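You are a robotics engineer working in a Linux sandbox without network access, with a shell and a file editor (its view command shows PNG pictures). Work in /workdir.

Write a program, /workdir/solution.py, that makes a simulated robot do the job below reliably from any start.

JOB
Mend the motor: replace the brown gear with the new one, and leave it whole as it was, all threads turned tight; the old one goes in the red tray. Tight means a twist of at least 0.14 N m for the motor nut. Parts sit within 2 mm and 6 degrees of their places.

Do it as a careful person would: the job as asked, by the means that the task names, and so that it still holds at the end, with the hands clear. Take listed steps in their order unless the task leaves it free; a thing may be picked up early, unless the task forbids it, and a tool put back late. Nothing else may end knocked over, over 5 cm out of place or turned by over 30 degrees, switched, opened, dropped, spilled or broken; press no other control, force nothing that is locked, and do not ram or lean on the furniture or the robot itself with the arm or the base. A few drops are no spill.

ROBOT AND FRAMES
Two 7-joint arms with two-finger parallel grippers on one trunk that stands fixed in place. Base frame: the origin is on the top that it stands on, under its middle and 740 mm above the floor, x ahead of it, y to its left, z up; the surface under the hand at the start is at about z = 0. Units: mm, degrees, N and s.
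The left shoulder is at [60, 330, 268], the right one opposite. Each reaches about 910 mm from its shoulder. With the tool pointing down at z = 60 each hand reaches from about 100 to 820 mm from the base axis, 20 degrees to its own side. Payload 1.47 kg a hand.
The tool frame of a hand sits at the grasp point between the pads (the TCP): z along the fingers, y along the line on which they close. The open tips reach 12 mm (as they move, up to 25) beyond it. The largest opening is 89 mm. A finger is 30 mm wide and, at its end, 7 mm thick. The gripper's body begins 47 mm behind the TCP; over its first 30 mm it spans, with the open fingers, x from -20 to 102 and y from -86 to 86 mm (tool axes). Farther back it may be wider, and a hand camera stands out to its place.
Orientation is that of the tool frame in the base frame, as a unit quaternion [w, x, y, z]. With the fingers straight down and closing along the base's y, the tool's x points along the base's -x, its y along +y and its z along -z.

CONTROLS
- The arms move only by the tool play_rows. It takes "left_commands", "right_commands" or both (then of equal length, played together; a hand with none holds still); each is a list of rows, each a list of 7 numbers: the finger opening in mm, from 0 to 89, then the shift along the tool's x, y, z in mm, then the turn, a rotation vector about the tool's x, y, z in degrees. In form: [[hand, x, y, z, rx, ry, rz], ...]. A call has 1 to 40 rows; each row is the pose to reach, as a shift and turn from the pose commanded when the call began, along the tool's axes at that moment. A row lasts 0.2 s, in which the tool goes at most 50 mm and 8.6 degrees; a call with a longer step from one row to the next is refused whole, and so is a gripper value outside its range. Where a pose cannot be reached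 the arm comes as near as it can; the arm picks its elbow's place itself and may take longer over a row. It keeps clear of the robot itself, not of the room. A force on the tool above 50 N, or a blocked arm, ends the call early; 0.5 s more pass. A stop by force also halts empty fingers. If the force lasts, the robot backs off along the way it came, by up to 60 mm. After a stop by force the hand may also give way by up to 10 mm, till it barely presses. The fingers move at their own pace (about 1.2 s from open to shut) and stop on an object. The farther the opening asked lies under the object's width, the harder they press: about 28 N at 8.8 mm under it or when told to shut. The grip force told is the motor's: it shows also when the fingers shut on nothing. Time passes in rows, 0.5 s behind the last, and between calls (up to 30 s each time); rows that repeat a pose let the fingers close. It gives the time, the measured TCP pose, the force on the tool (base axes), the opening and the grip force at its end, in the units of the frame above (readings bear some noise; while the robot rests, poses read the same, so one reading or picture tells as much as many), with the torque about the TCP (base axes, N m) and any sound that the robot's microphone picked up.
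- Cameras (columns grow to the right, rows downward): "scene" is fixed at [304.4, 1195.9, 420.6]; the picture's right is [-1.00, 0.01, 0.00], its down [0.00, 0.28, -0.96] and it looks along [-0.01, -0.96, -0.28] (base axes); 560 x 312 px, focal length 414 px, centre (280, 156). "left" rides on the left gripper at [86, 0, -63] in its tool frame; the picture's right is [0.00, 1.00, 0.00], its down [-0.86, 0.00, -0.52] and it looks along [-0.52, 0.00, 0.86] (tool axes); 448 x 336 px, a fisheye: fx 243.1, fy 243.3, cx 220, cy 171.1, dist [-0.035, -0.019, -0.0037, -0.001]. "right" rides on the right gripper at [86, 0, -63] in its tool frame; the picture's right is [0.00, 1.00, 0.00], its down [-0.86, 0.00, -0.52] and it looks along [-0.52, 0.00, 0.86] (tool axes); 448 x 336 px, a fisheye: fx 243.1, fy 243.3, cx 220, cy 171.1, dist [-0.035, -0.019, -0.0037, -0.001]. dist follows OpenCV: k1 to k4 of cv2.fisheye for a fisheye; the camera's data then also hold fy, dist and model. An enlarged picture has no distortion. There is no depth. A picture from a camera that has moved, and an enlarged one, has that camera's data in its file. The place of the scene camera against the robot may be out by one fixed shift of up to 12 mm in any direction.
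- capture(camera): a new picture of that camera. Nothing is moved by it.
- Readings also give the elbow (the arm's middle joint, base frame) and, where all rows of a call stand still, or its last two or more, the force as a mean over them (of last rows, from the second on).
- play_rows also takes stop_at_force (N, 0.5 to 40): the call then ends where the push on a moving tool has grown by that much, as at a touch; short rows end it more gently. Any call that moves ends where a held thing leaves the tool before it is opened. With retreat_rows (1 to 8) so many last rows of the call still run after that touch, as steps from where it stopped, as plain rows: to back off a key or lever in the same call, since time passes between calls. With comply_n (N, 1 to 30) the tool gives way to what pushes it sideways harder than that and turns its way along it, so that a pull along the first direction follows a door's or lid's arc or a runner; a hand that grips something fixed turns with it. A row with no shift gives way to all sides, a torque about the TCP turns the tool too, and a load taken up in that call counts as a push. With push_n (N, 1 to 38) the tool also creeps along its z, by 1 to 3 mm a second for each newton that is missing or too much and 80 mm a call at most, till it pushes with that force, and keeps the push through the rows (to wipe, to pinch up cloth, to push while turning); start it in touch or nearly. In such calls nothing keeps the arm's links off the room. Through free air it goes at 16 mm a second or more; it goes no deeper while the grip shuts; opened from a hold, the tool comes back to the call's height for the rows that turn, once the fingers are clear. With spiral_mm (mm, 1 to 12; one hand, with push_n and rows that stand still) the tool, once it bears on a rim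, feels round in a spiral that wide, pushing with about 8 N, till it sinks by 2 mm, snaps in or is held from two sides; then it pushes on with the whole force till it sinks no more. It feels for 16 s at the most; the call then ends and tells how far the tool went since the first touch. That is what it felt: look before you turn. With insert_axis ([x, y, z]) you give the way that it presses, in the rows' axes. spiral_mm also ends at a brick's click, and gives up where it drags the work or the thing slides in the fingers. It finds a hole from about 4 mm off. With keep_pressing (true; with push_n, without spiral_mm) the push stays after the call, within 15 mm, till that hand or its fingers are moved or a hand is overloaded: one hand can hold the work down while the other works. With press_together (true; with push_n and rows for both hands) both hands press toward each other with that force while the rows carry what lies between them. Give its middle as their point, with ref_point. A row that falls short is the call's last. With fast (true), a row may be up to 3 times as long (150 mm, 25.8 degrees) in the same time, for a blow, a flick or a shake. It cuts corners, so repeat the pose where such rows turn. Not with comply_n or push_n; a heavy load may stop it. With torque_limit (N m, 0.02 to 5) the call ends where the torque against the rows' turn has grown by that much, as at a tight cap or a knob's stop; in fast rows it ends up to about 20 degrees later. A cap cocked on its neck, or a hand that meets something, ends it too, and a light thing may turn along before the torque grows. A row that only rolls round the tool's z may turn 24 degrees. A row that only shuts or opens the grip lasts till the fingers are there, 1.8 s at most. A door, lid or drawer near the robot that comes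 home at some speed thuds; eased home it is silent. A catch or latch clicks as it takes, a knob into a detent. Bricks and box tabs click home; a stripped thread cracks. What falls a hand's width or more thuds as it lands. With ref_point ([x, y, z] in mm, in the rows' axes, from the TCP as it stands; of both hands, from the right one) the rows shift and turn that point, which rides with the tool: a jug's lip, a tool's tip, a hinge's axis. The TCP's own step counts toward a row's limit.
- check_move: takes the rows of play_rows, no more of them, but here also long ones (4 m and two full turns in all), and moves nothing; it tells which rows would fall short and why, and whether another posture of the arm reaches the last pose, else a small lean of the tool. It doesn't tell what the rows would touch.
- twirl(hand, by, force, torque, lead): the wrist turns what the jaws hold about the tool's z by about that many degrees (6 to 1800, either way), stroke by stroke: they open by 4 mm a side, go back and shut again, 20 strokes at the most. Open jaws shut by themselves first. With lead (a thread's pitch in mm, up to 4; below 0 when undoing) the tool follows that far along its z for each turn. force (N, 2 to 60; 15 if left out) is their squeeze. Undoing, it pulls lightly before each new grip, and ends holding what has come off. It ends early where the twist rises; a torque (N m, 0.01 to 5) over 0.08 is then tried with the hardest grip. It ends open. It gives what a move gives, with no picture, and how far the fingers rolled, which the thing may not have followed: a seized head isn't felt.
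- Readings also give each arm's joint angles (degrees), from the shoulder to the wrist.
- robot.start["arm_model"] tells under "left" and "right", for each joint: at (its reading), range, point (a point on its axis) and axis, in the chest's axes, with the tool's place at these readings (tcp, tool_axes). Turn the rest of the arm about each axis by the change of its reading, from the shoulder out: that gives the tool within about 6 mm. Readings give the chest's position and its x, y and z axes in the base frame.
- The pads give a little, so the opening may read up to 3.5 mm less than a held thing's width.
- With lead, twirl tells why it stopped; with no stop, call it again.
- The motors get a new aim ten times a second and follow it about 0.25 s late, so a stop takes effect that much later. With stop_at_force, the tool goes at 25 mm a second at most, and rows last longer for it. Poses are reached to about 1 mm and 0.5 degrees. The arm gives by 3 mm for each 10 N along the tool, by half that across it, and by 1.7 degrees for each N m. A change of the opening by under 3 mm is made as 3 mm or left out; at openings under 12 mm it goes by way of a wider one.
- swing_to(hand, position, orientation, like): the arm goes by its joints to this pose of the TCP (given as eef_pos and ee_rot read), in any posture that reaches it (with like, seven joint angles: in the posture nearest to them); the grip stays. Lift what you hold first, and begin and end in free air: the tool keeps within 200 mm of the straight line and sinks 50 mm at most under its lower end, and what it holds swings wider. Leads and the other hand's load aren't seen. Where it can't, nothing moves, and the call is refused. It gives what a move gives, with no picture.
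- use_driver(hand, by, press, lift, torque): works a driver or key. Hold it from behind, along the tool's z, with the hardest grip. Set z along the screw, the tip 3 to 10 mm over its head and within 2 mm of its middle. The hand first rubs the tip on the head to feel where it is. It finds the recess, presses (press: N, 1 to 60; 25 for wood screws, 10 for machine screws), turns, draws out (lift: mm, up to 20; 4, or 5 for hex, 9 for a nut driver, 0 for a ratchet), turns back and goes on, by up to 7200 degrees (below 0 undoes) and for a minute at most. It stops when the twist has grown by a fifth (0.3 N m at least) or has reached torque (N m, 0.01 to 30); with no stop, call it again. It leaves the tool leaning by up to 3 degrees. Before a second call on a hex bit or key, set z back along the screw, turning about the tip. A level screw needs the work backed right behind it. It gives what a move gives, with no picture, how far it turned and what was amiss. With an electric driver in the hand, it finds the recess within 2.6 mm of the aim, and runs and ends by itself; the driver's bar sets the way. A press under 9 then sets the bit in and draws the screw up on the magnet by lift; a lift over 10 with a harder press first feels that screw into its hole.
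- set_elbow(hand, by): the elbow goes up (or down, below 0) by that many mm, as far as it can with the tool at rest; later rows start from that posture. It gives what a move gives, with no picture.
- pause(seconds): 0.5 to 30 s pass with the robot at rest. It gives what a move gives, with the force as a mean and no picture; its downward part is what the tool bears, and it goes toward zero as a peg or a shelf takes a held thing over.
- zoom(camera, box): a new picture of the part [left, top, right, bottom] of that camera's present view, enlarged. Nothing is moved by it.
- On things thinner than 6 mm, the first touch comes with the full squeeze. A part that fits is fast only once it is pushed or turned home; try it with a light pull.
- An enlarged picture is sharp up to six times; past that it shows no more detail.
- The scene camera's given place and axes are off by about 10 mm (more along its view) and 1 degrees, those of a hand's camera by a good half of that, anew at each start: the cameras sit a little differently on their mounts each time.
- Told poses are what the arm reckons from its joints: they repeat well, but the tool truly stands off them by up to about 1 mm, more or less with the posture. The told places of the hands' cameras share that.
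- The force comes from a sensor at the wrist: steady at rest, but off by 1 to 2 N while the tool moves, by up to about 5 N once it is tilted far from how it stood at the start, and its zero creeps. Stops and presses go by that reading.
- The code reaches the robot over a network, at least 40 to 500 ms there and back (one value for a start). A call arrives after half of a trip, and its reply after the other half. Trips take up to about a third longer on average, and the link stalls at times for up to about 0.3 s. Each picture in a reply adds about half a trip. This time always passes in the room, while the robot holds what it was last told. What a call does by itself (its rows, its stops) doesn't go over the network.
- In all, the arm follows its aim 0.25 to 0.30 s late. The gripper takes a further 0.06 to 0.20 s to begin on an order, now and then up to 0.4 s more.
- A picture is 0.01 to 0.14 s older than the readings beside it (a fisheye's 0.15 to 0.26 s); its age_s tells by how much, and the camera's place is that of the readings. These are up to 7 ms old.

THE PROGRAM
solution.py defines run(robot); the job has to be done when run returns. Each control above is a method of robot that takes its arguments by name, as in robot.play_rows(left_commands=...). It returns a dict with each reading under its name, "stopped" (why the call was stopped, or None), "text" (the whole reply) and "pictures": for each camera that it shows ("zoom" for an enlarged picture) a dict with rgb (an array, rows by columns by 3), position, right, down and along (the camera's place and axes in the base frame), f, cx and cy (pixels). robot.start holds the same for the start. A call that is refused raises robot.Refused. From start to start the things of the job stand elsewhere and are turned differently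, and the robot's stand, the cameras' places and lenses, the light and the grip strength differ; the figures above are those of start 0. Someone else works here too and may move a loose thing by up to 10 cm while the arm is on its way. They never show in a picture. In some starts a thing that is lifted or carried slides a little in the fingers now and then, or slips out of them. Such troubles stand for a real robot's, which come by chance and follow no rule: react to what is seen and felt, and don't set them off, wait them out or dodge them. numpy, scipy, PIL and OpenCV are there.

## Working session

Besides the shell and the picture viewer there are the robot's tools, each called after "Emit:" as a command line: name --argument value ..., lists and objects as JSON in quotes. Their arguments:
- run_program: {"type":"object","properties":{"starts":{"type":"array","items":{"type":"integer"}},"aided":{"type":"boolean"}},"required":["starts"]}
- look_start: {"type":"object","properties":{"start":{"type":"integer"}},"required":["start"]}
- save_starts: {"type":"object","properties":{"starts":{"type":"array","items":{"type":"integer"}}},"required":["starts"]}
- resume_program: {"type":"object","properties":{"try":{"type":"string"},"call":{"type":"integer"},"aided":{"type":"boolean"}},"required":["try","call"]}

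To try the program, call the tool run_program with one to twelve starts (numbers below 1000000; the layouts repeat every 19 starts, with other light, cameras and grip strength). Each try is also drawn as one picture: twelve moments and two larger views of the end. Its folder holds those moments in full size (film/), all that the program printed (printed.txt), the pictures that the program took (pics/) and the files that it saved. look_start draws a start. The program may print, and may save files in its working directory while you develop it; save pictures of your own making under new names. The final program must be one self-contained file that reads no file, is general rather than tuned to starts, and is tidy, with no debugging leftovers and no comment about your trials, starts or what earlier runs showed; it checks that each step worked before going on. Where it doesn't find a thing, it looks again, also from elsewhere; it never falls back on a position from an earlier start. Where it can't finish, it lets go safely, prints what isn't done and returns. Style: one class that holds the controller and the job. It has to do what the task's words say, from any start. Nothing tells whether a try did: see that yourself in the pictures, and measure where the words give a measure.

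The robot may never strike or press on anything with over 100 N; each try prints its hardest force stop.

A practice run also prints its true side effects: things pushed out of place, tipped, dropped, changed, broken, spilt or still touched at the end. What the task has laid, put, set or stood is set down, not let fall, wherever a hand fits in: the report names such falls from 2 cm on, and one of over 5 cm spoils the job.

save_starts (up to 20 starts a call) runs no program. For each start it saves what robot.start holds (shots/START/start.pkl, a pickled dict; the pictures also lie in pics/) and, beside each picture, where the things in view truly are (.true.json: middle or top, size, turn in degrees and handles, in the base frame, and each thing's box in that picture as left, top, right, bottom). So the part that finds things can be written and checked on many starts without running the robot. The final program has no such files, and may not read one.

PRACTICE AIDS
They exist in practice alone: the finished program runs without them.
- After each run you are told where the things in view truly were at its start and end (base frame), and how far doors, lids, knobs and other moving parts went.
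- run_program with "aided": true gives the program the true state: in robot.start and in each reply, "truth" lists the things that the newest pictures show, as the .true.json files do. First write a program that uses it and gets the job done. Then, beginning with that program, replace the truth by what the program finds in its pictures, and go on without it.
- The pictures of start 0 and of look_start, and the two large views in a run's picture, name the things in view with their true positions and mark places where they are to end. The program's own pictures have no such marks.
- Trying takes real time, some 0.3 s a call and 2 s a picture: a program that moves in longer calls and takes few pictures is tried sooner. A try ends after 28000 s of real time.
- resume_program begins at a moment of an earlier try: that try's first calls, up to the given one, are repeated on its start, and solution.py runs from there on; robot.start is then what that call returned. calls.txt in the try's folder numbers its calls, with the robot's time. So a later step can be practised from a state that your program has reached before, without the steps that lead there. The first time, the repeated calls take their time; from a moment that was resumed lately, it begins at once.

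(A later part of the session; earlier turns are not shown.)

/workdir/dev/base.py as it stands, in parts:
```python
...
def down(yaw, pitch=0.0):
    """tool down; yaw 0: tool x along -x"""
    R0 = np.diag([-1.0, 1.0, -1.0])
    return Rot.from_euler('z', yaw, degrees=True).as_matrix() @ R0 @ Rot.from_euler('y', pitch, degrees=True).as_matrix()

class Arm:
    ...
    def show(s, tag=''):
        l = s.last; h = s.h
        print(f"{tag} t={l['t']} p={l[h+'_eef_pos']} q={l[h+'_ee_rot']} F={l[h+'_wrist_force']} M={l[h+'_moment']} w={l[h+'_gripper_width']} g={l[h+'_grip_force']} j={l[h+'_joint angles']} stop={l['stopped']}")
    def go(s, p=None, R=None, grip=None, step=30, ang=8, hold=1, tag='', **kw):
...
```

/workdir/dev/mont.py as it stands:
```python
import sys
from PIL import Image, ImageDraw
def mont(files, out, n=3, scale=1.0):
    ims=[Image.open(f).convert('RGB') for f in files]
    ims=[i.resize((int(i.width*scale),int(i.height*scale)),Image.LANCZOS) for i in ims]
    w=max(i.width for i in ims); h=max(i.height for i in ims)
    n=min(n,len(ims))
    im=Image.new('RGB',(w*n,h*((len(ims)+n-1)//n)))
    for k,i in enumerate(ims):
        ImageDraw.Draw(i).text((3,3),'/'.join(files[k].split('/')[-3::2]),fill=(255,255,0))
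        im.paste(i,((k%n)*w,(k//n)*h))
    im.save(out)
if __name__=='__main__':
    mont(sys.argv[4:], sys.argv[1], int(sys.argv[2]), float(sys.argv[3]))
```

View /tmp/m.png

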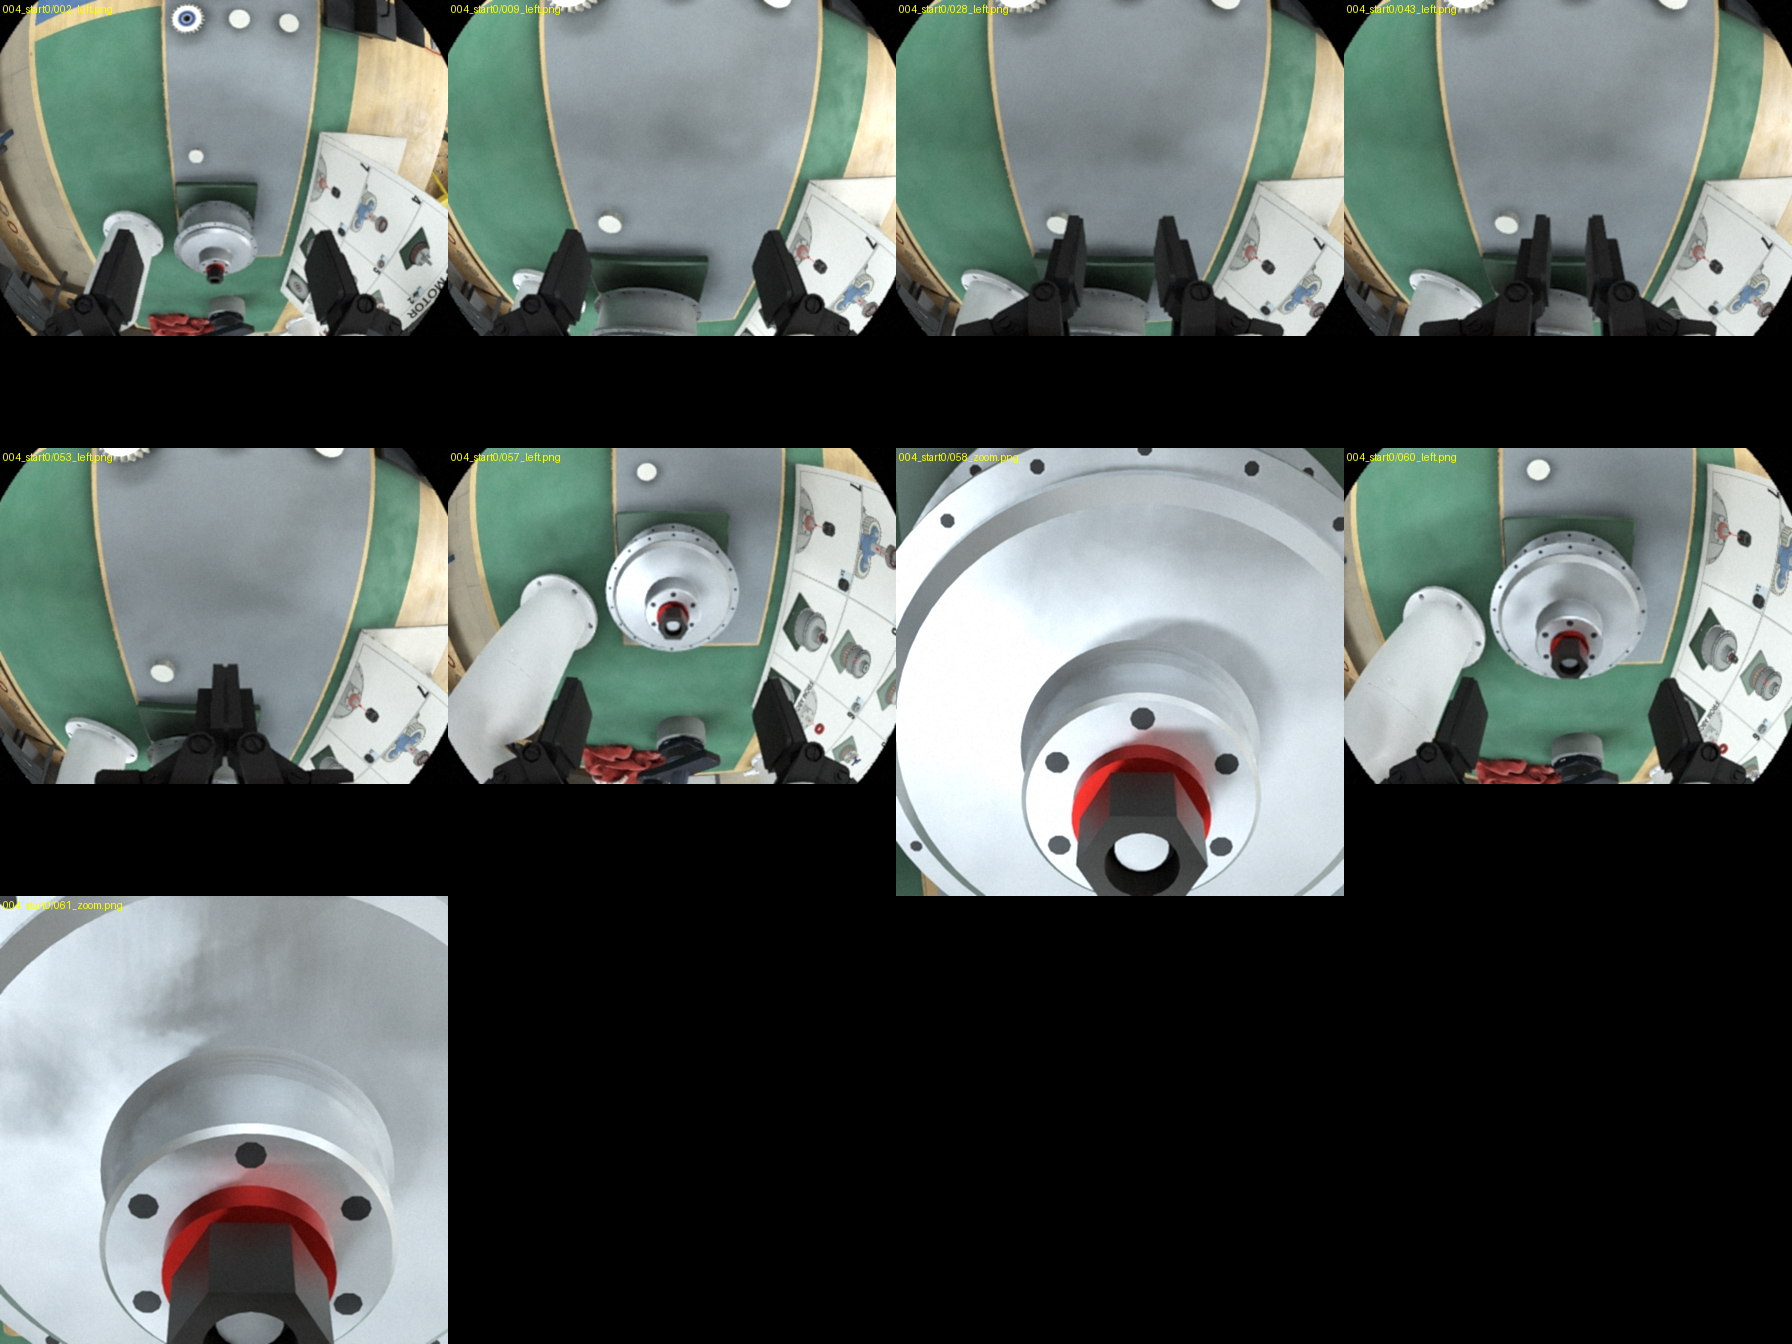

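```bash
cd /workdir; cat >> dev/base.py <<'EOF'

def tip(w):
    return float(np.interp(w, [0, 10, 19, 25, 30, 38, 45, 55, 70, 89], [24.7, 25.2, 25.3, 25.3, 25.0, 24.5, 23.8, 22.3, 18.9, 12.5]))
def truth(rep, names=None):
    t = rep.get('truth')
    if t is None: return
    t = t if isinstance(t, list) else t.get('things', t)
    for o in t:
        if 'centre' in o and o['name'] not in ('hub motor leaflet', 'motor parts board', 'red tray'):
            print('    ', {k: v for k, v in o.items() if k != 'box'})
def brief(rep):
    print('   | ' + ' | '.join(l for l in rep['text'].split('\n') if not l.startswith(('right_', 'chest', 'left_', 't:'))))
EOF
cat > dev/e3.py <<'EOF'
def run(robot):
    a = Arm(robot)
    a.go([360, 380, 300], down(-105))
    a.go([227, 261, 220], grip=35)
    a.go([227, 261, 154], step=10, hold=3)
    c = robot.capture(camera='left'); truth(c)
    for k in range(4):
        a.last = robot.twirl(hand='left', by=-720, force=30, lead=-1.5); a.show('twirl'); brief(a.last); print({k:v for k,v in a.last.items() if not k.startswith(('left_','right_','chest','text','truth'))})
        c = robot.capture(camera='left'); truth(c)
        robot.zoom(camera='left', box=[170, 180, 270, 255])
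        if a.last['left_grip_force'] > 5: break
EOF
cat dev/base.py dev/e3.py > solution.py
```

```text
(no output)
```

Emit:
run_program --starts '[0]' --aided true

```text
start 0: the program ran to its end; ended at 213 s after 16 calls; force stops 0; side effects: hm nut is still touched; picture: runs/005_start0/film.png
truly, at the start (base frame, mm): gear middle [416.0, 496.0, 26.0], turned -135.0 degrees; motor shell middle [227.0, 261.0, 83.0], turned -135.0 degrees; red axle washer middle [227.0, 261.0, 124.0], turned -135.0 degrees; motor nut middle [227.0, 261.0, 134.0], turned -135.0 degrees; red tray top [504.0, 549.0, 16.0], turned -135.0 degrees; hub motor leaflet middle [363.0, 42.0, 133.0], turned -134.0 degrees; red tray middle [504.0, 549.0, 24.0], turned -135.0 degrees; motor parts board middle [373.0, 362.0, 10.0], turned -135.0 degrees; motor core middle [227.0, 261.0, 74.0], turned -135.0 degrees
truly, at the end (base frame, mm): gear middle [416.0, 496.0, 26.0], turned -135.0 degrees; motor shell middle [227.0, 261.0, 83.0], turned -135.0 degrees; red axle washer middle [227.0, 261.0, 125.0], turned -135.0 degrees; motor nut middle [227.0, 261.0, 148.0], turned 86.0 degrees; red tray top [504.0, 549.0, 16.0], turned -135.0 degrees; motor core middle [227.0, 261.0, 74.0], turned -135.0 degrees; motor parts board middle [373.0, 362.0, 10.0], turned -135.0 degrees; hub motor leaflet middle [363.0, 42.0, 133.0], turned -134.0 degrees; red tray middle [504.0, 549.0, 24.0], turned -135.0 degrees
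22.0, 127.0]}
     {'name': 'motor nut', 'centre': [227.0, 261.0, 139.0], 'size': [19.0, 22.0, 15.0], 'yaw': -134.0, 'tilt': 0, 'foot_top_z': [132.0, 147.0]}
     {'name': 'motor core', 'centre': [227.0, 261.0, 74.0], 'size': [140.0, 124.0, 124.0], 'yaw': -135.0, 'tilt': 0, 'foot_top_z': [12.0, 137.0]}
twirl t=193.6 p=[227.2, 260.7, 162.5] q=[-0.001, 0.787, 0.617, 0.01] F=[-0.3, 0.3, -0.2] M=[-0.05, -0.05, 0.0] w=29.0 g=0.0 j=[-1.9, -71.1, 24.6, 172.1, 22.9, 77.6, 77.8] stop=None
   | fingers rolled: -720.0 | strokes: 5
{'stopped': None, 't': 193.6, 'fingers rolled': -720.0, 'strokes': 5, 'pictures': {}}
     {'name': 'gear', 'centre': [416.0, 496.0, 26.0], 'size': [38.0, 38.0, 12.0], 'yaw': -135.0, 'tilt': 0, 'foot_top_z': [20.0, 32.0]}
     {'name': 'motor shell', 'centre': [227.0, 261.0, 83.0], 'size': [120.0, 117.0, 78.0], 'yaw': -135.0, 'tilt': 0, 'foot_top_z': [44.0, 122.0]}
     {'name': 'red axle washer', 'centre': [227.0, 261.0, 125.0], 'size': [25.0, 25.0, 5.0], 'yaw': -135.0, 'tilt': 0, 'foot_top_z': [122.0, 127.0]}
     {'name': 'motor nut', 'centre': [227.0, 261.0, 142.0], 'size': [19.0, 22.0, 15.0], 'yaw': -134.0, 'tilt': 0, 'foot_top_z': [134.0, 149.0]}
     {'name': 'motor core', 'centre': [227.0, 261.0, 74.0], 'size': [140.0, 124.0, 124.0], 'yaw': -135.0, 'tilt': 0, 'foot_top_z': [12.0, 137.0]}
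twirl t=211.8 p=[227.2, 260.0, 169.0] q=[-0.001, 0.529, 0.848, 0.01] F=[0.1, 0.1, -0.4] M=[-0.02, 0.01, 0.01] w=19.2 g=27.8 j=[-12.0, -75.4, 32.0, 170.0, 30.1, 83.3, 109.5] stop=it has come off its thread and is still held
   | fingers rolled: -220.0 | strokes: 2 | stopped: it has come off its thread and is still held
{'stopped': 'it has come off its thread and is still held', 't': 211.8, 'fingers rolled': -220.0, 'strokes': 2, 'pictures': {}}
     {'name': 'gear', 'centre': [416.0, 496.0, 26.0], 'size': [38.0, 38.0, 12.0], 'yaw': -135.0, 'tilt': 0, 'foot_top_z': [20.0, 32.0]}
     {'name': 'motor shell', 'centre': [227.0, 261.0, 83.0], 'size': [120.0, 117.0, 78.0], 'yaw': -135.0, 'tilt': 0, 'foot_top_z': [44.0, 122.0]}
     {'name': 'red axle washer', 'centre': [227.0, 261.0, 125.0], 'size': [25.0, 25.0, 5.0], 'yaw': -135.0, 'tilt': 0, 'foot_top_z': [122.0, 127.0]}
     {'name': 'motor nut', 'centre': [227.0, 261.0, 148.0], 'size': [19.0, 22.0, 15.0], 'yaw': 86.0, 'tilt': 2, 'foot_top_z': [140.0, 156.0]}
     {'name': 'motor core', 'centre': [227.0, 261.0, 74.0], 'size': [140.0, 124.0, 124.0], 'yaw': -135.0, 'tilt': 0, 'foot_top_z': [12.0, 137.0]}
```

```bash
cd /workdir; grep -E "^(twirl|   \|| t=)|motor nut" runs/005_start0/printed.txt | cut -c1-230; cat runs/005_start0/calls.txt; python3 dev/mont.py /tmp/m.png 4 1.0 $(ls runs/005_start0/pics/*.png | grep -v 000_ | tail -4)
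```

```text
 t=3.7 p=[359.4, 380.4, 300.2] q=[-0.002, 0.793, 0.609, 0.001] F=[-0.4, 0.2, 0.1] M=[-0.03, -0.06, 0.0] w=88.9 g=0.1 j=[-20.3, -35.1, 8.3, 136.0, 4.6, 78.8, 60.5] stop=None
 t=6.1 p=[226.5, 261.2, 220.2] q=[-0.001, 0.793, 0.609, 0.001] F=[0.1, 0.0, -0.1] M=[0.02, 0.01, 0.0] w=34.6 g=0.1 j=[-6.3, -70.3, 20.4, 162.5, 18.9, 86.8, 74.8] stop=None
 t=8.9 p=[226.4, 261.2, 154.1] q=[-0.001, 0.793, 0.609, 0.001] F=[0.0, -0.2, -0.2] M=[0.03, -0.01, 0.0] w=34.6 g=0.1 j=[-2.8, -70.6, 25.5, 173.1, 24.5, 76.8, 75.4] stop=None
     {'name': 'motor nut', 'centre': [227.0, 261.0, 134.0], 'size': [19.0, 22.0, 15.0], 'yaw': -135.0, 'tilt': 0, 'foot_top_z': [127.0, 142.0]}
twirl t=70.1 p=[227.4, 260.8, 157.2] q=[0.003, 0.791, 0.612, -0.002] F=[0.2, 0.2, -0.2] M=[-0.02, 0.03, 0.0] w=29.0 g=0.0 j=[-2.2, -70.0, 23.8, 172.7, 23.4, 76.7, 76.1] stop=None
   | fingers rolled: -720.0 | strokes: 5
     {'name': 'motor nut', 'centre': [227.0, 261.0, 137.0], 'size': [19.0, 22.0, 15.0], 'yaw': -135.0, 'tilt': 0, 'foot_top_z': [129.0, 144.0]}
twirl t=131.0 p=[227.1, 260.5, 159.8] q=[0.007, 0.791, 0.612, 0.004] F=[-0.1, 0.2, -0.1] M=[-0.03, -0.01, 0.01] w=29.0 g=0.1 j=[-1.9, -71.6, 23.9, 172.9, 23.4, 77.2, 76.5] stop=None
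   | fingers rolled: -720.0 | strokes: 5
     {'name': 'motor nut', 'centre': [227.0, 261.0, 139.0], 'size': [19.0, 22.0, 15.0], 'yaw': -134.0, 'tilt': 0, 'foot_top_z': [132.0, 147.0]}
twirl t=193.6 p=[227.2, 260.7, 162.5] q=[-0.001, 0.787, 0.617, 0.01] F=[-0.3, 0.3, -0.2] M=[-0.05, -0.05, 0.0] w=29.0 g=0.0 j=[-1.9, -71.1, 24.6, 172.1, 22.9, 77.6, 77.8] stop=None
   | fingers rolled: -720.0 | strokes: 5
     {'name': 'motor nut', 'centre': [227.0, 261.0, 142.0], 'size': [19.0, 22.0, 15.0], 'yaw': -134.0, 'tilt': 0, 'foot_top_z': [134.0, 149.0]}
twirl t=211.8 p=[227.2, 260.0, 169.0] q=[-0.001, 0.529, 0.848, 0.01] F=[0.1, 0.1, -0.4] M=[-0.02, 0.01, 0.01] w=19.2 g=27.8 j=[-12.0, -75.4, 32.0, 170.0, 30.1, 83.3, 109.5] stop=it has come off its thread and is still held
   | fingers rolled: -220.0 | strokes: 2 | stopped: it has come off its thread and is still held
     {'name': 'motor nut', 'centre': [227.0, 261.0, 148.0], 'size': [19.0, 22.0, 15.0], 'yaw': 86.0, 'tilt': 2, 'foot_top_z': [140.0, 156.0]}
1 3.7 s play_rows
2 6.1 s play_rows
3 8.9 s play_rows
4 9.1 s capture
5 70.1 s twirl
6 70.3 s capture
7 70.7 s zoom
8 131.0 s twirl
9 131.2 s capture
10 131.6 s zoom
11 193.6 s twirl
12 193.8 s capture
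13 194.2 s zoom
14 211.8 s twirl
15 212.1 s capture
16 212.5 s zoom
```

View /tmp/m.png

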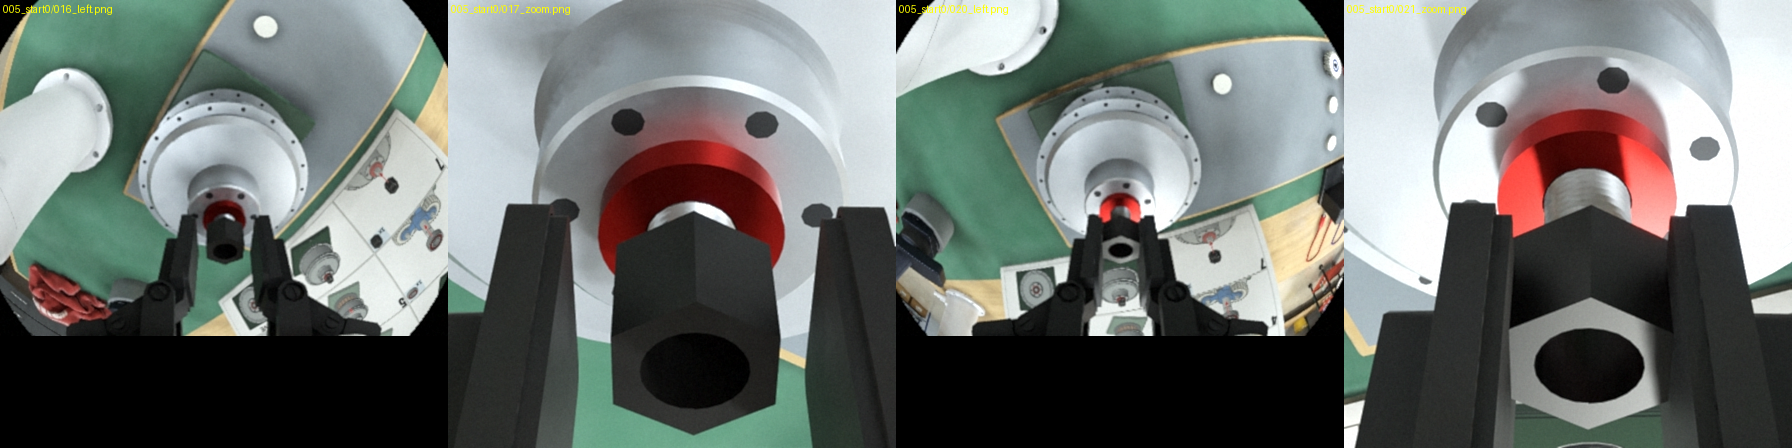

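```bash
cd /workdir; cat >> dev/base.py <<'EOF'
def things(rep):
    t = rep.get('truth')
    t = t if isinstance(t, list) else t.get('things', t)
    return {o['name']: o for o in t if 'centre' in o}
def B(u, v, z=None, c=(373.2, 362.0)):
    s = 0.70711
    p = [c[0] - s * u + s * v, c[1] - s * u - s * v]
    return np.array(p + ([z] if z is not None else []))
def zoom_at(a, P, half=40):
    """zoom about base point P"""
    q = a.R.T @ (np.array(P, float) - a.p) - np.array([86, 0, -63.0])
    x, y, z = q[1], -0.856 * q[0] - 0.517 * q[2], -0.517 * q[0] + 0.856 * q[2]
    r = np.hypot(x, y); th = np.arctan2(r, z); d = th * (1 - 0.035 * th ** 2 - 0.019 * th ** 4)
    u, v = 220 + 243.1 * d * x / r, 171.1 + 243.1 * d * y / r
    return a.r.zoom(camera='left', box=[float(u - half), float(v - half * .75), float(u + half), float(v + half * .75)])
EOF
cat > dev/e4.py <<'EOF'
def pick(a, xy, ztip, w, opening, R=None, lift=230):
    a.go([xy[0], xy[1], max(a.p[2], ztip + 70)], R, grip=opening)
    a.go([xy[0], xy[1], ztip + tip(w) + 12], step=15)
    a.go([xy[0], xy[1], ztip + tip(w)], step=3, stop_at_force=5, tag='down')
    a.go(grip=max(0, w - 9), hold=2, tag='shut')
    a.go(a.p + [0, 0, 20], step=2, tag='lift')
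    a.go([xy[0], xy[1], lift], step=10, tag='lift')
def place(a, xy, z, opening, R=None):
    a.go([xy[0], xy[1], a.p[2]], R)
    a.go([xy[0], xy[1], z + 8], step=15)
    a.go([xy[0], xy[1], z - 3], step=1.5, stop_at_force=3, tag='set')
    a.go(grip=opening, hold=1, tag='open')
    a.go(a.p + [0, 0, 70], step=15)
def run(robot):
    a = Arm(robot)
    M = np.array([227, 261.0])
    a.go([360, 380, 300], down(-165))
    a.go([227, 261, 220], down(-285), grip=30)
    a.go([227, 261, 154], step=10, hold=1)
    for k in range(16):
        a.go(grip=12, hold=1, tag='shut')
        a.go(a.p + [0, 0, 0.625], down(-195), ang=8.5, hold=0, tag='turn') if False else None
        rows = [[12.0, 0, 0, -0.625 * (i + 1) / 8, 0, 0, -22.5 * (i + 1)] for i in range(8)]
        try:
            a.last = robot.play_rows(left_commands=rows)
        except robot.Refused as e:
            print('refused', e); raise
        a.p = a.p + [0, 0, 0.625]; a.R = down(-105); a.show(f'turn{k}')
        if k >= 11:
            a.go(a.p + [0, 0, 2], tag='pull')
            if a.last['left_wrist_force'][2] > -2.5: break
            a.go(a.p - [0, 0, 2], tag='back')
        rows = [[28.0, 0, 0, 0, 0, 0, 0]] + [[28.0, 0, 0, 0, 0, 0, 22.5 * (i + 1)] for i in range(8)]
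        a.last = robot.play_rows(left_commands=rows); a.R = down(-285); a.grip = 28; a.show('return')
    a.go([227, 261, 200], step=5)
    c = robot.capture(camera='left'); truth(c); zoom_at(a, [227, 261, 130])
    place(a, B(-20, -60), 12 + 1.5 + tip(19), 35)
    c = robot.capture(camera='left'); truth(c); zoom_at(a, B(-20, -60, 20))
    a.go(a.p + [0, 0, 110], down(-135))
    pick(a, M, 122.8, 25, 40)
    c = robot.capture(camera='left'); truth(c); zoom_at(a, a.p - [0, 0, 23]); zoom_at(a, [227, 261, 130])
    place(a, B(-70, -60), 12 + 0.8 + tip(25), 40)
    c = robot.capture(camera='left'); truth(c); zoom_at(a, B(-70, -60, 17))
    a.go(a.p + [0, 0, 110])
    pick(a, M, 106, 42, 60, lift=260)
    c = robot.capture(camera='left'); truth(c); zoom_at(a, a.p - [0, 0, 23], 70); robot.zoom(camera='scene', box=[260, 110, 380, 235])
    place(a, B(20, 35), 12 + 62 + tip(42), 60)
    c = robot.capture(camera='left'); truth(c)
    a.go(a.p + [0, 0, 60])
    a.go([227, 261, 200])
    c = robot.capture(camera='left'); truth(c); zoom_at(a, [227, 261, 100], 60); robot.zoom(camera='scene', box=[280, 155, 345, 215])
EOF
cat dev/base.py dev/e4.py > solution.py
```

```text
(no output)
```

Emit:
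run_program --starts '[0]' --aided true

```text
start 0: the program ran to its end; ended at 191 s after 92 calls; force stops 0; side effects: none; picture: runs/006_start0/film.png
truly, at the start (base frame, mm): gear middle [416.0, 496.0, 26.0], turned -135.0 degrees; motor shell middle [227.0, 261.0, 83.0], turned -135.0 degrees; red axle washer middle [227.0, 261.0, 124.0], turned -135.0 degrees; motor nut middle [227.0, 261.0, 134.0], turned -135.0 degrees; red tray top [504.0, 549.0, 16.0], turned -135.0 degrees; hub motor leaflet middle [363.0, 42.0, 133.0], turned -134.0 degrees; red tray middle [504.0, 549.0, 24.0], turned -135.0 degrees; motor parts board middle [373.0, 362.0, 10.0], turned -135.0 degrees; motor core middle [227.0, 261.0, 74.0], turned -135.0 degrees
truly, at the end (base frame, mm): gear middle [416.0, 496.0, 26.0], turned -135.0 degrees; gear middle [220.0, 235.0, 81.0], turned -135.0 degrees; gear middle [253.0, 268.0, 81.0], turned -135.0 degrees; blue gear retainer middle [222.0, 266.0, 94.0], turned -135.0 degrees; axle bearing middle [227.0, 261.0, 105.0], turned -135.0 degrees; motor shell middle [383.0, 323.0, 51.0], turned -135.0 degrees; red axle washer middle [380.0, 453.0, 15.0], turned -135.0 degrees; motor nut middle [344.0, 419.0, 20.0], turned 45.0 degrees; brown gear middle [208.0, 279.0, 81.0], turned -135.0 degrees; red tray top [504.0, 549.0, 16.0], turned -135.0 degrees; motor core middle [227.0, 261.0, 74.0], turned -135.0 degrees; motor parts board middle [373.0, 362.0, 10.0], turned -135.0 degrees; hub motor leaflet middle [363.0, 42.0, 133.0], turned -134.0 degrees; red tray middle [504.0, 549.0, 24.0], turned -135.0 degrees
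'foot_top_z': [12.0, 17.0]}
     {'name': 'motor nut', 'centre': [344.0, 419.0, 20.0], 'size': [19.0, 22.0, 15.0], 'yaw': 45.0, 'tilt': 0, 'foot_top_z': [12.0, 27.0]}
     {'name': 'brown gear', 'centre': [208.0, 279.0, 81.0], 'size': [38.0, 36.0, 12.0], 'yaw': -135.0, 'tilt': 0, 'foot_top_z': [75.0, 87.0]}
     {'name': 'motor core', 'centre': [227.0, 261.0, 74.0], 'size': [140.0, 124.0, 124.0], 'yaw': -135.0, 'tilt': 0, 'foot_top_z': [12.0, 137.0]}
     {'name': 'red plug', 'centre': [665.0, 302.0, 6.0], 'size': [13.0, 13.0, 50.0], 'yaw': 45.0, 'tilt': 90, 'foot_top_z': [0.0, 13.0]}
     {'name': 'red plug', 'centre': [695.0, 332.0, 6.0], 'size': [13.0, 13.0, 50.0], 'yaw': 45.0, 'tilt': 90, 'foot_top_z': [0.0, 13.0]}
 t=187.4 p=[383.2, 322.7, 228.2] q=[0.003, 0.924, 0.383, 0.001] F=[0.1, 0.3, -0.1] M=[-0.05, 0.02, 0.01] w=59.5 g=0.0 j=[-21.7, -31.2, 20.0, 144.0, 11.5, 65.9, 35.9] stop=None
 t=189.6 p=[226.9, 261.1, 200.4] q=[0.001, 0.924, 0.383, 0.002] F=[0.0, 0.3, 0.0] M=[-0.05, 0.0, 0.0] w=59.5 g=0.1 j=[-6.3, -71.3, 22.1, 165.9, 21.1, 84.2, 44.0] stop=None
     {'name': 'gear', 'centre': [416.0, 496.0, 26.0], 'size': [38.0, 38.0, 12.0], 'yaw': -135.0, 'tilt': 0, 'foot_top_z': [20.0, 32.0]}
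     {'name': 'gear', 'centre': [220.0, 235.0, 81.0], 'size': [38.0, 38.0, 12.0], 'yaw': -135.0, 'tilt': 0, 'foot_top_z': [75.0, 87.0]}
     {'name': 'gear', 'centre': [253.0, 268.0, 81.0], 'size': [38.0, 38.0, 12.0], 'yaw': -135.0, 'tilt': 0, 'foot_top_z': [75.0, 87.0]}
     {'name': 'blue gear retainer', 'centre': [222.0, 266.0, 94.0], 'size': [63.0, 56.0, 14.0], 'yaw': -135.0, 'tilt': 0, 'foot_top_z': [87.0, 101.0]}
     {'name': 'axle bearing', 'centre': [227.0, 261.0, 105.0], 'size': [28.0, 28.0, 8.0], 'yaw': -135.0, 'tilt': 0, 'foot_top_z': [101.0, 109.0]}
     {'name': 'motor shell', 'centre': [383.0, 323.0, 51.0], 'size': [120.0, 117.0, 78.0], 'yaw': -135.0, 'tilt': 0, 'foot_top_z': [12.0, 90.0]}
     {'name': 'red axle washer', 'centre': [380.0, 453.0, 15.0], 'size': [25.0, 25.0, 5.0], 'yaw': -135.0, 'tilt': 0, 'foot_top_z': [12.0, 17.0]}
     {'name': 'motor nut', 'centre': [344.0, 419.0, 20.0], 'size': [19.0, 22.0, 15.0], 'yaw': 45.0, 'tilt': 0, 'foot_top_z': [12.0, 27.0]}
     {'name': 'brown gear', 'centre': [208.0, 279.0, 81.0], 'size': [38.0, 36.0, 12.0], 'yaw': -135.0, 'tilt': 0, 'foot_top_z': [75.0, 87.0]}
     {'name': 'motor core', 'centre': [227.0, 261.0, 74.0], 'size': [140.0, 124.0, 124.0], 'yaw': -135.0, 'tilt': 0, 'foot_top_z': [12.0, 137.0]}
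```

```bash
cd /workdir; cat > dev/pr.sh <<'EOF'
#!/bin/bash
# compact view of printed.txt
grep -v "^     {" runs/$1*/printed.txt | sed -e 's/ j=\[[^]]*\]//' -e 's/ stop=None//' | cut -c1-${2:-170}
EOF
chmod +x dev/pr.sh; dev/pr.sh 006 | awk 'NR<10 || NR>34'; python3 dev/mont.py /tmp/m.png 4 1.0 $(ls runs/006_start0/pics/*.png | grep -v 000_)
```

```text
 t=5.1 p=[359.6, 380.0, 300.3] q=[-0.002, 0.991, 0.131, 0.0] F=[-0.1, 0.0, 0.0] M=[0.0, -0.01, -0.01] w=88.9 g=0.1
 t=9.1 p=[226.4, 260.8, 220.4] q=[0.0, -0.609, 0.793, 0.002] F=[0.0, -0.2, -0.1] M=[0.03, 0.0, -0.01] w=30.1 g=0.0
 t=11.5 p=[226.8, 261.1, 154.3] q=[0.0, -0.609, 0.793, 0.002] F=[0.0, 0.0, 0.1] M=[0.01, 0.0, 0.0] w=30.1 g=0.1
shut t=13.8 p=[227.2, 260.9, 154.5] q=[0.001, -0.609, 0.793, 0.002] F=[3.9, -0.4, 0.0] M=[0.05, -0.01, -0.02] w=18.9 g=16.5
turn0 t=16.2 p=[227.3, 260.5, 155.1] q=[0.003, 0.793, 0.609, 0.001] F=[3.9, -2.7, 0.0] M=[-0.09, -0.02, -0.02] w=19.2 g=17.2
return t=19.4 p=[226.8, 261.3, 154.8] q=[-0.002, -0.607, 0.795, -0.002] F=[0.0, 0.4, 0.0] M=[-0.05, -0.01, 0.0] w=28.3 g=0.0
shut t=21.5 p=[227.1, 261.2, 154.6] q=[-0.001, -0.609, 0.793, -0.002] F=[4.2, -0.1, -0.3] M=[0.01, 0.01, -0.01] w=18.9 g=16.5
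turn1 t=23.9 p=[227.2, 260.5, 155.1] q=[0.002, 0.792, 0.611, 0.0] F=[-0.6, -2.8, 0.5] M=[-0.01, 0.0, -0.03] w=18.9 g=16.2
return t=26.7 p=[226.7, 261.7, 155.7] q=[-0.003, -0.606, 0.795, -0.001] F=[0.0, 0.0, -0.4] M=[0.0, 0.0, 0.0] w=28.3 g=0.1
turn10 t=91.8 p=[226.9, 260.4, 160.5] q=[0.002, 0.793, 0.609, -0.001] F=[-0.3, -2.5, -0.2] M=[-0.17, 0.03, -0.03] w=18.9 g=17.0
return t=94.9 p=[226.6, 261.3, 161.1] q=[-0.001, -0.609, 0.793, -0.001] F=[0.0, 0.3, 0.5] M=[-0.06, 0.0, -0.01] w=28.3 g=0.1
shut t=97.2 p=[227.1, 261.2, 160.7] q=[-0.001, -0.609, 0.793, -0.002] F=[0.1, 0.4, 0.0] M=[-0.08, -0.01, 0.0] w=18.9 g=16.4
turn11 t=99.6 p=[227.1, 260.4, 161.2] q=[0.002, 0.791, 0.612, -0.001] F=[-0.3, -3.0, -0.3] M=[-0.02, 0.05, -0.02] w=18.9 g=16.8
pull t=100.8 p=[227.1, 260.5, 161.2] q=[0.002, 0.791, 0.612, -0.002] F=[1.9, -4.3, -5.2] M=[-0.05, 0.04, -0.02] w=18.9 g=16.9
back t=102.0 p=[227.1, 260.5, 161.2] q=[0.002, 0.791, 0.612, -0.002] F=[0.0, -2.7, -0.4] M=[-0.07, 0.08, 0.02] w=18.9 g=16.4
return t=105.1 p=[226.5, 261.5, 161.6] q=[0.001, -0.606, 0.796, -0.001] F=[-0.1, 0.2, -0.5] M=[-0.03, -0.02, -0.01] w=28.3 g=0.1
shut t=107.3 p=[227.1, 261.2, 161.9] q=[0.0, -0.607, 0.794, -0.001] F=[0.2, 0.0, -0.1] M=[-0.03, -0.01, 0.0] w=19.2 g=16.5
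turn12 t=109.6 p=[226.9, 260.7, 161.8] q=[0.001, 0.792, 0.611, 0.0] F=[0.1, -2.9, -0.3] M=[-0.11, 0.04, 0.01] w=19.2 g=16.6
pull t=110.8 p=[226.9, 260.7, 163.8] q=[0.0, 0.793, 0.609, 0.001] F=[0.0, -0.3, -0.5] M=[-0.02, -0.01, 0.0] w=19.2 g=16.3
 t=113.4 p=[226.6, 261.4, 200.3] q=[0.0, 0.793, 0.609, 0.002] F=[0.0, 0.3, -0.5] M=[-0.05, -0.01, 0.0] w=18.9 g=16.7
 t=116.7 p=[344.6, 418.7, 199.6] q=[-0.001, 0.793, 0.609, -0.001] F=[0.1, 0.0, -0.1] M=[0.0, 0.02, 0.01] w=18.9 g=16.9
 t=119.9 p=[344.6, 418.8, 46.7] q=[-0.001, 0.793, 0.609, -0.001] F=[-0.2, 0.1, -0.3] M=[-0.01, -0.03, 0.0] w=18.9 g=16.0
set t=122.2 p=[344.7, 418.6, 39.0] q=[-0.001, 0.793, 0.609, -0.001] F=[0.0, 0.2, 0.0] M=[-0.02, -0.01, 0.0] w=18.9 g=16.7 stop=stopped in row 8 (left hand): the force on 
open t=123.8 p=[344.7, 418.6, 39.0] q=[-0.001, 0.793, 0.609, -0.001] F=[0.1, 0.2, -0.1] M=[-0.04, 0.02, 0.0] w=34.3 g=0.0
 t=125.8 p=[343.8, 418.4, 109.4] q=[-0.001, 0.793, 0.609, -0.001] F=[0.0, 0.2, -0.3] M=[-0.03, 0.01, 0.0] w=34.3 g=0.1
 t=128.4 p=[343.9, 418.4, 219.5] q=[0.002, 0.924, 0.383, 0.001] F=[-0.2, 0.2, -0.4] M=[-0.03, -0.03, 0.0] w=34.3 g=0.2
 t=130.7 p=[226.4, 261.4, 218.2] q=[0.002, 0.924, 0.383, 0.001] F=[0.0, 0.5, -0.2] M=[-0.07, 0.01, 0.01] w=39.5 g=0.0
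 t=132.5 p=[226.4, 261.5, 159.7] q=[0.002, 0.924, 0.383, 0.001] F=[-0.2, 0.2, -0.2] M=[-0.02, -0.03, 0.0] w=39.5 g=0.0
down t=134.3 p=[226.0, 261.4, 147.7] q=[0.003, 0.924, 0.383, 0.0] F=[0.0, 0.2, 0.0] M=[-0.02, 0.0, -0.01] w=39.5 g=0.1
shut t=136.3 p=[226.4, 261.1, 148.0] q=[0.003, 0.924, 0.383, 0.001] F=[1.7, -1.7, 0.4] M=[-0.05, -0.05, 0.0] w=24.8 g=23.1
lift t=139.3 p=[226.5, 261.2, 168.3] q=[0.003, 0.924, 0.383, 0.0] F=[0.0, 0.2, -0.5] M=[-0.03, 0.0, 0.01] w=24.8 g=23.5
lift t=141.7 p=[226.3, 261.4, 230.0] q=[0.003, 0.924, 0.383, 0.0] F=[0.2, 0.0, -0.4] M=[0.0, 0.04, 0.0] w=24.8 g=23.6
 t=145.6 p=[380.0, 454.6, 230.2] q=[0.002, 0.924, 0.383, 0.001] F=[-0.1, 0.2, -0.3] M=[-0.04, -0.03, 0.0] w=24.8 g=23.3
 t=149.2 p=[380.0, 453.7, 45.9] q=[0.002, 0.924, 0.384, 0.001] F=[0.0, 0.3, 0.1] M=[-0.05, 0.0, 0.01] w=24.8 g=23.1
set t=151.6 p=[380.3, 453.8, 37.5] q=[0.002, 0.924, 0.384, 0.001] F=[0.1, 0.3, 0.2] M=[-0.05, -0.01, 0.01] w=24.8 g=23.1 stop=stopped in row 8 (left hand): the force on t
open t=153.4 p=[380.3, 453.8, 37.5] q=[0.002, 0.924, 0.384, 0.001] F=[0.0, 0.5, 0.0] M=[-0.08, 0.0, 0.01] w=39.9 g=0.1
 t=155.3 p=[380.0, 454.2, 107.4] q=[0.002, 0.924, 0.384, 0.001] F=[0.2, 0.2, -0.1] M=[-0.04, 0.03, 0.0] w=39.9 g=0.0
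 t=157.9 p=[380.2, 454.1, 217.7] q=[0.002, 0.924, 0.383, 0.001] F=[0.0, 0.3, -0.1] M=[-0.05, 0.0, 0.0] w=39.9 g=0.1
 t=160.7 p=[226.0, 261.8, 216.7] q=[0.002, 0.924, 0.383, 0.001] F=[0.3, 0.5, -0.2] M=[-0.07, 0.05, 0.0] w=59.8 g=0.2
 t=162.8 p=[226.3, 261.5, 141.9] q=[0.002, 0.924, 0.383, 0.001] F=[-0.1, 0.3, 0.1] M=[-0.05, -0.03, 0.02] w=59.8 g=0.1
down t=164.8 p=[226.2, 261.3, 130.1] q=[0.002, 0.924, 0.383, 0.001] F=[-0.1, 0.1, 0.2] M=[-0.02, -0.01, 0.01] w=59.8 g=0.1
shut t=166.8 p=[226.3, 261.3, 130.3] q=[0.003, 0.924, 0.383, 0.001] F=[-0.6, 0.3, 0.3] M=[-0.13, -0.06, -0.02] w=44.1 g=27.8
lift t=169.8 p=[226.3, 261.5, 147.6] q=[0.003, 0.924, 0.383, 0.0] F=[1.2, -0.8, -5.1] M=[-0.06, -0.03, 0.0] w=44.1 g=27.9
lift t=173.0 p=[226.3, 261.6, 259.4] q=[0.003, 0.924, 0.383, 0.0] F=[0.3, 0.3, -4.6] M=[-0.04, 0.04, 0.01] w=44.1 g=27.8
 t=176.3 p=[383.9, 323.4, 260.0] q=[0.003, 0.924, 0.383, 0.001] F=[-0.3, 0.0, -4.6] M=[-0.02, -0.05, 0.01] w=44.1 g=27.7
 t=179.6 p=[383.3, 323.0, 105.7] q=[0.003, 0.924, 0.383, 0.001] F=[-0.1, 0.2, -4.2] M=[-0.03, -0.01, 0.01] w=44.1 g=27.8
set t=181.9 p=[383.5, 323.3, 98.0] q=[0.003, 0.924, 0.383, 0.001] F=[-0.2, 0.1, -3.0] M=[-0.04, -0.06, -0.01] w=44.1 g=27.9 stop=stopped in row 8 (left hand): the force o
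open t=183.3 p=[383.5, 323.3, 97.9] q=[0.002, 0.924, 0.383, 0.001] F=[-0.2, 0.1, 0.2] M=[-0.02, -0.02, 0.0] w=59.5 g=0.0
 t=185.3 p=[383.2, 322.9, 168.1] q=[0.003, 0.924, 0.383, 0.001] F=[-0.1, 0.1, -0.2] M=[-0.02, -0.02, 0.0] w=59.5 g=0.1
 t=187.4 p=[383.2, 322.7, 228.2] q=[0.003, 0.924, 0.383, 0.001] F=[0.1, 0.3, -0.1] M=[-0.05, 0.02, 0.01] w=59.5 g=0.0
 t=189.6 p=[226.9, 261.1, 200.4] q=[0.001, 0.924, 0.383, 0.002] F=[0.0, 0.3, 0.0] M=[-0.05, 0.0, 0.0] w=59.5 g=0.1
```

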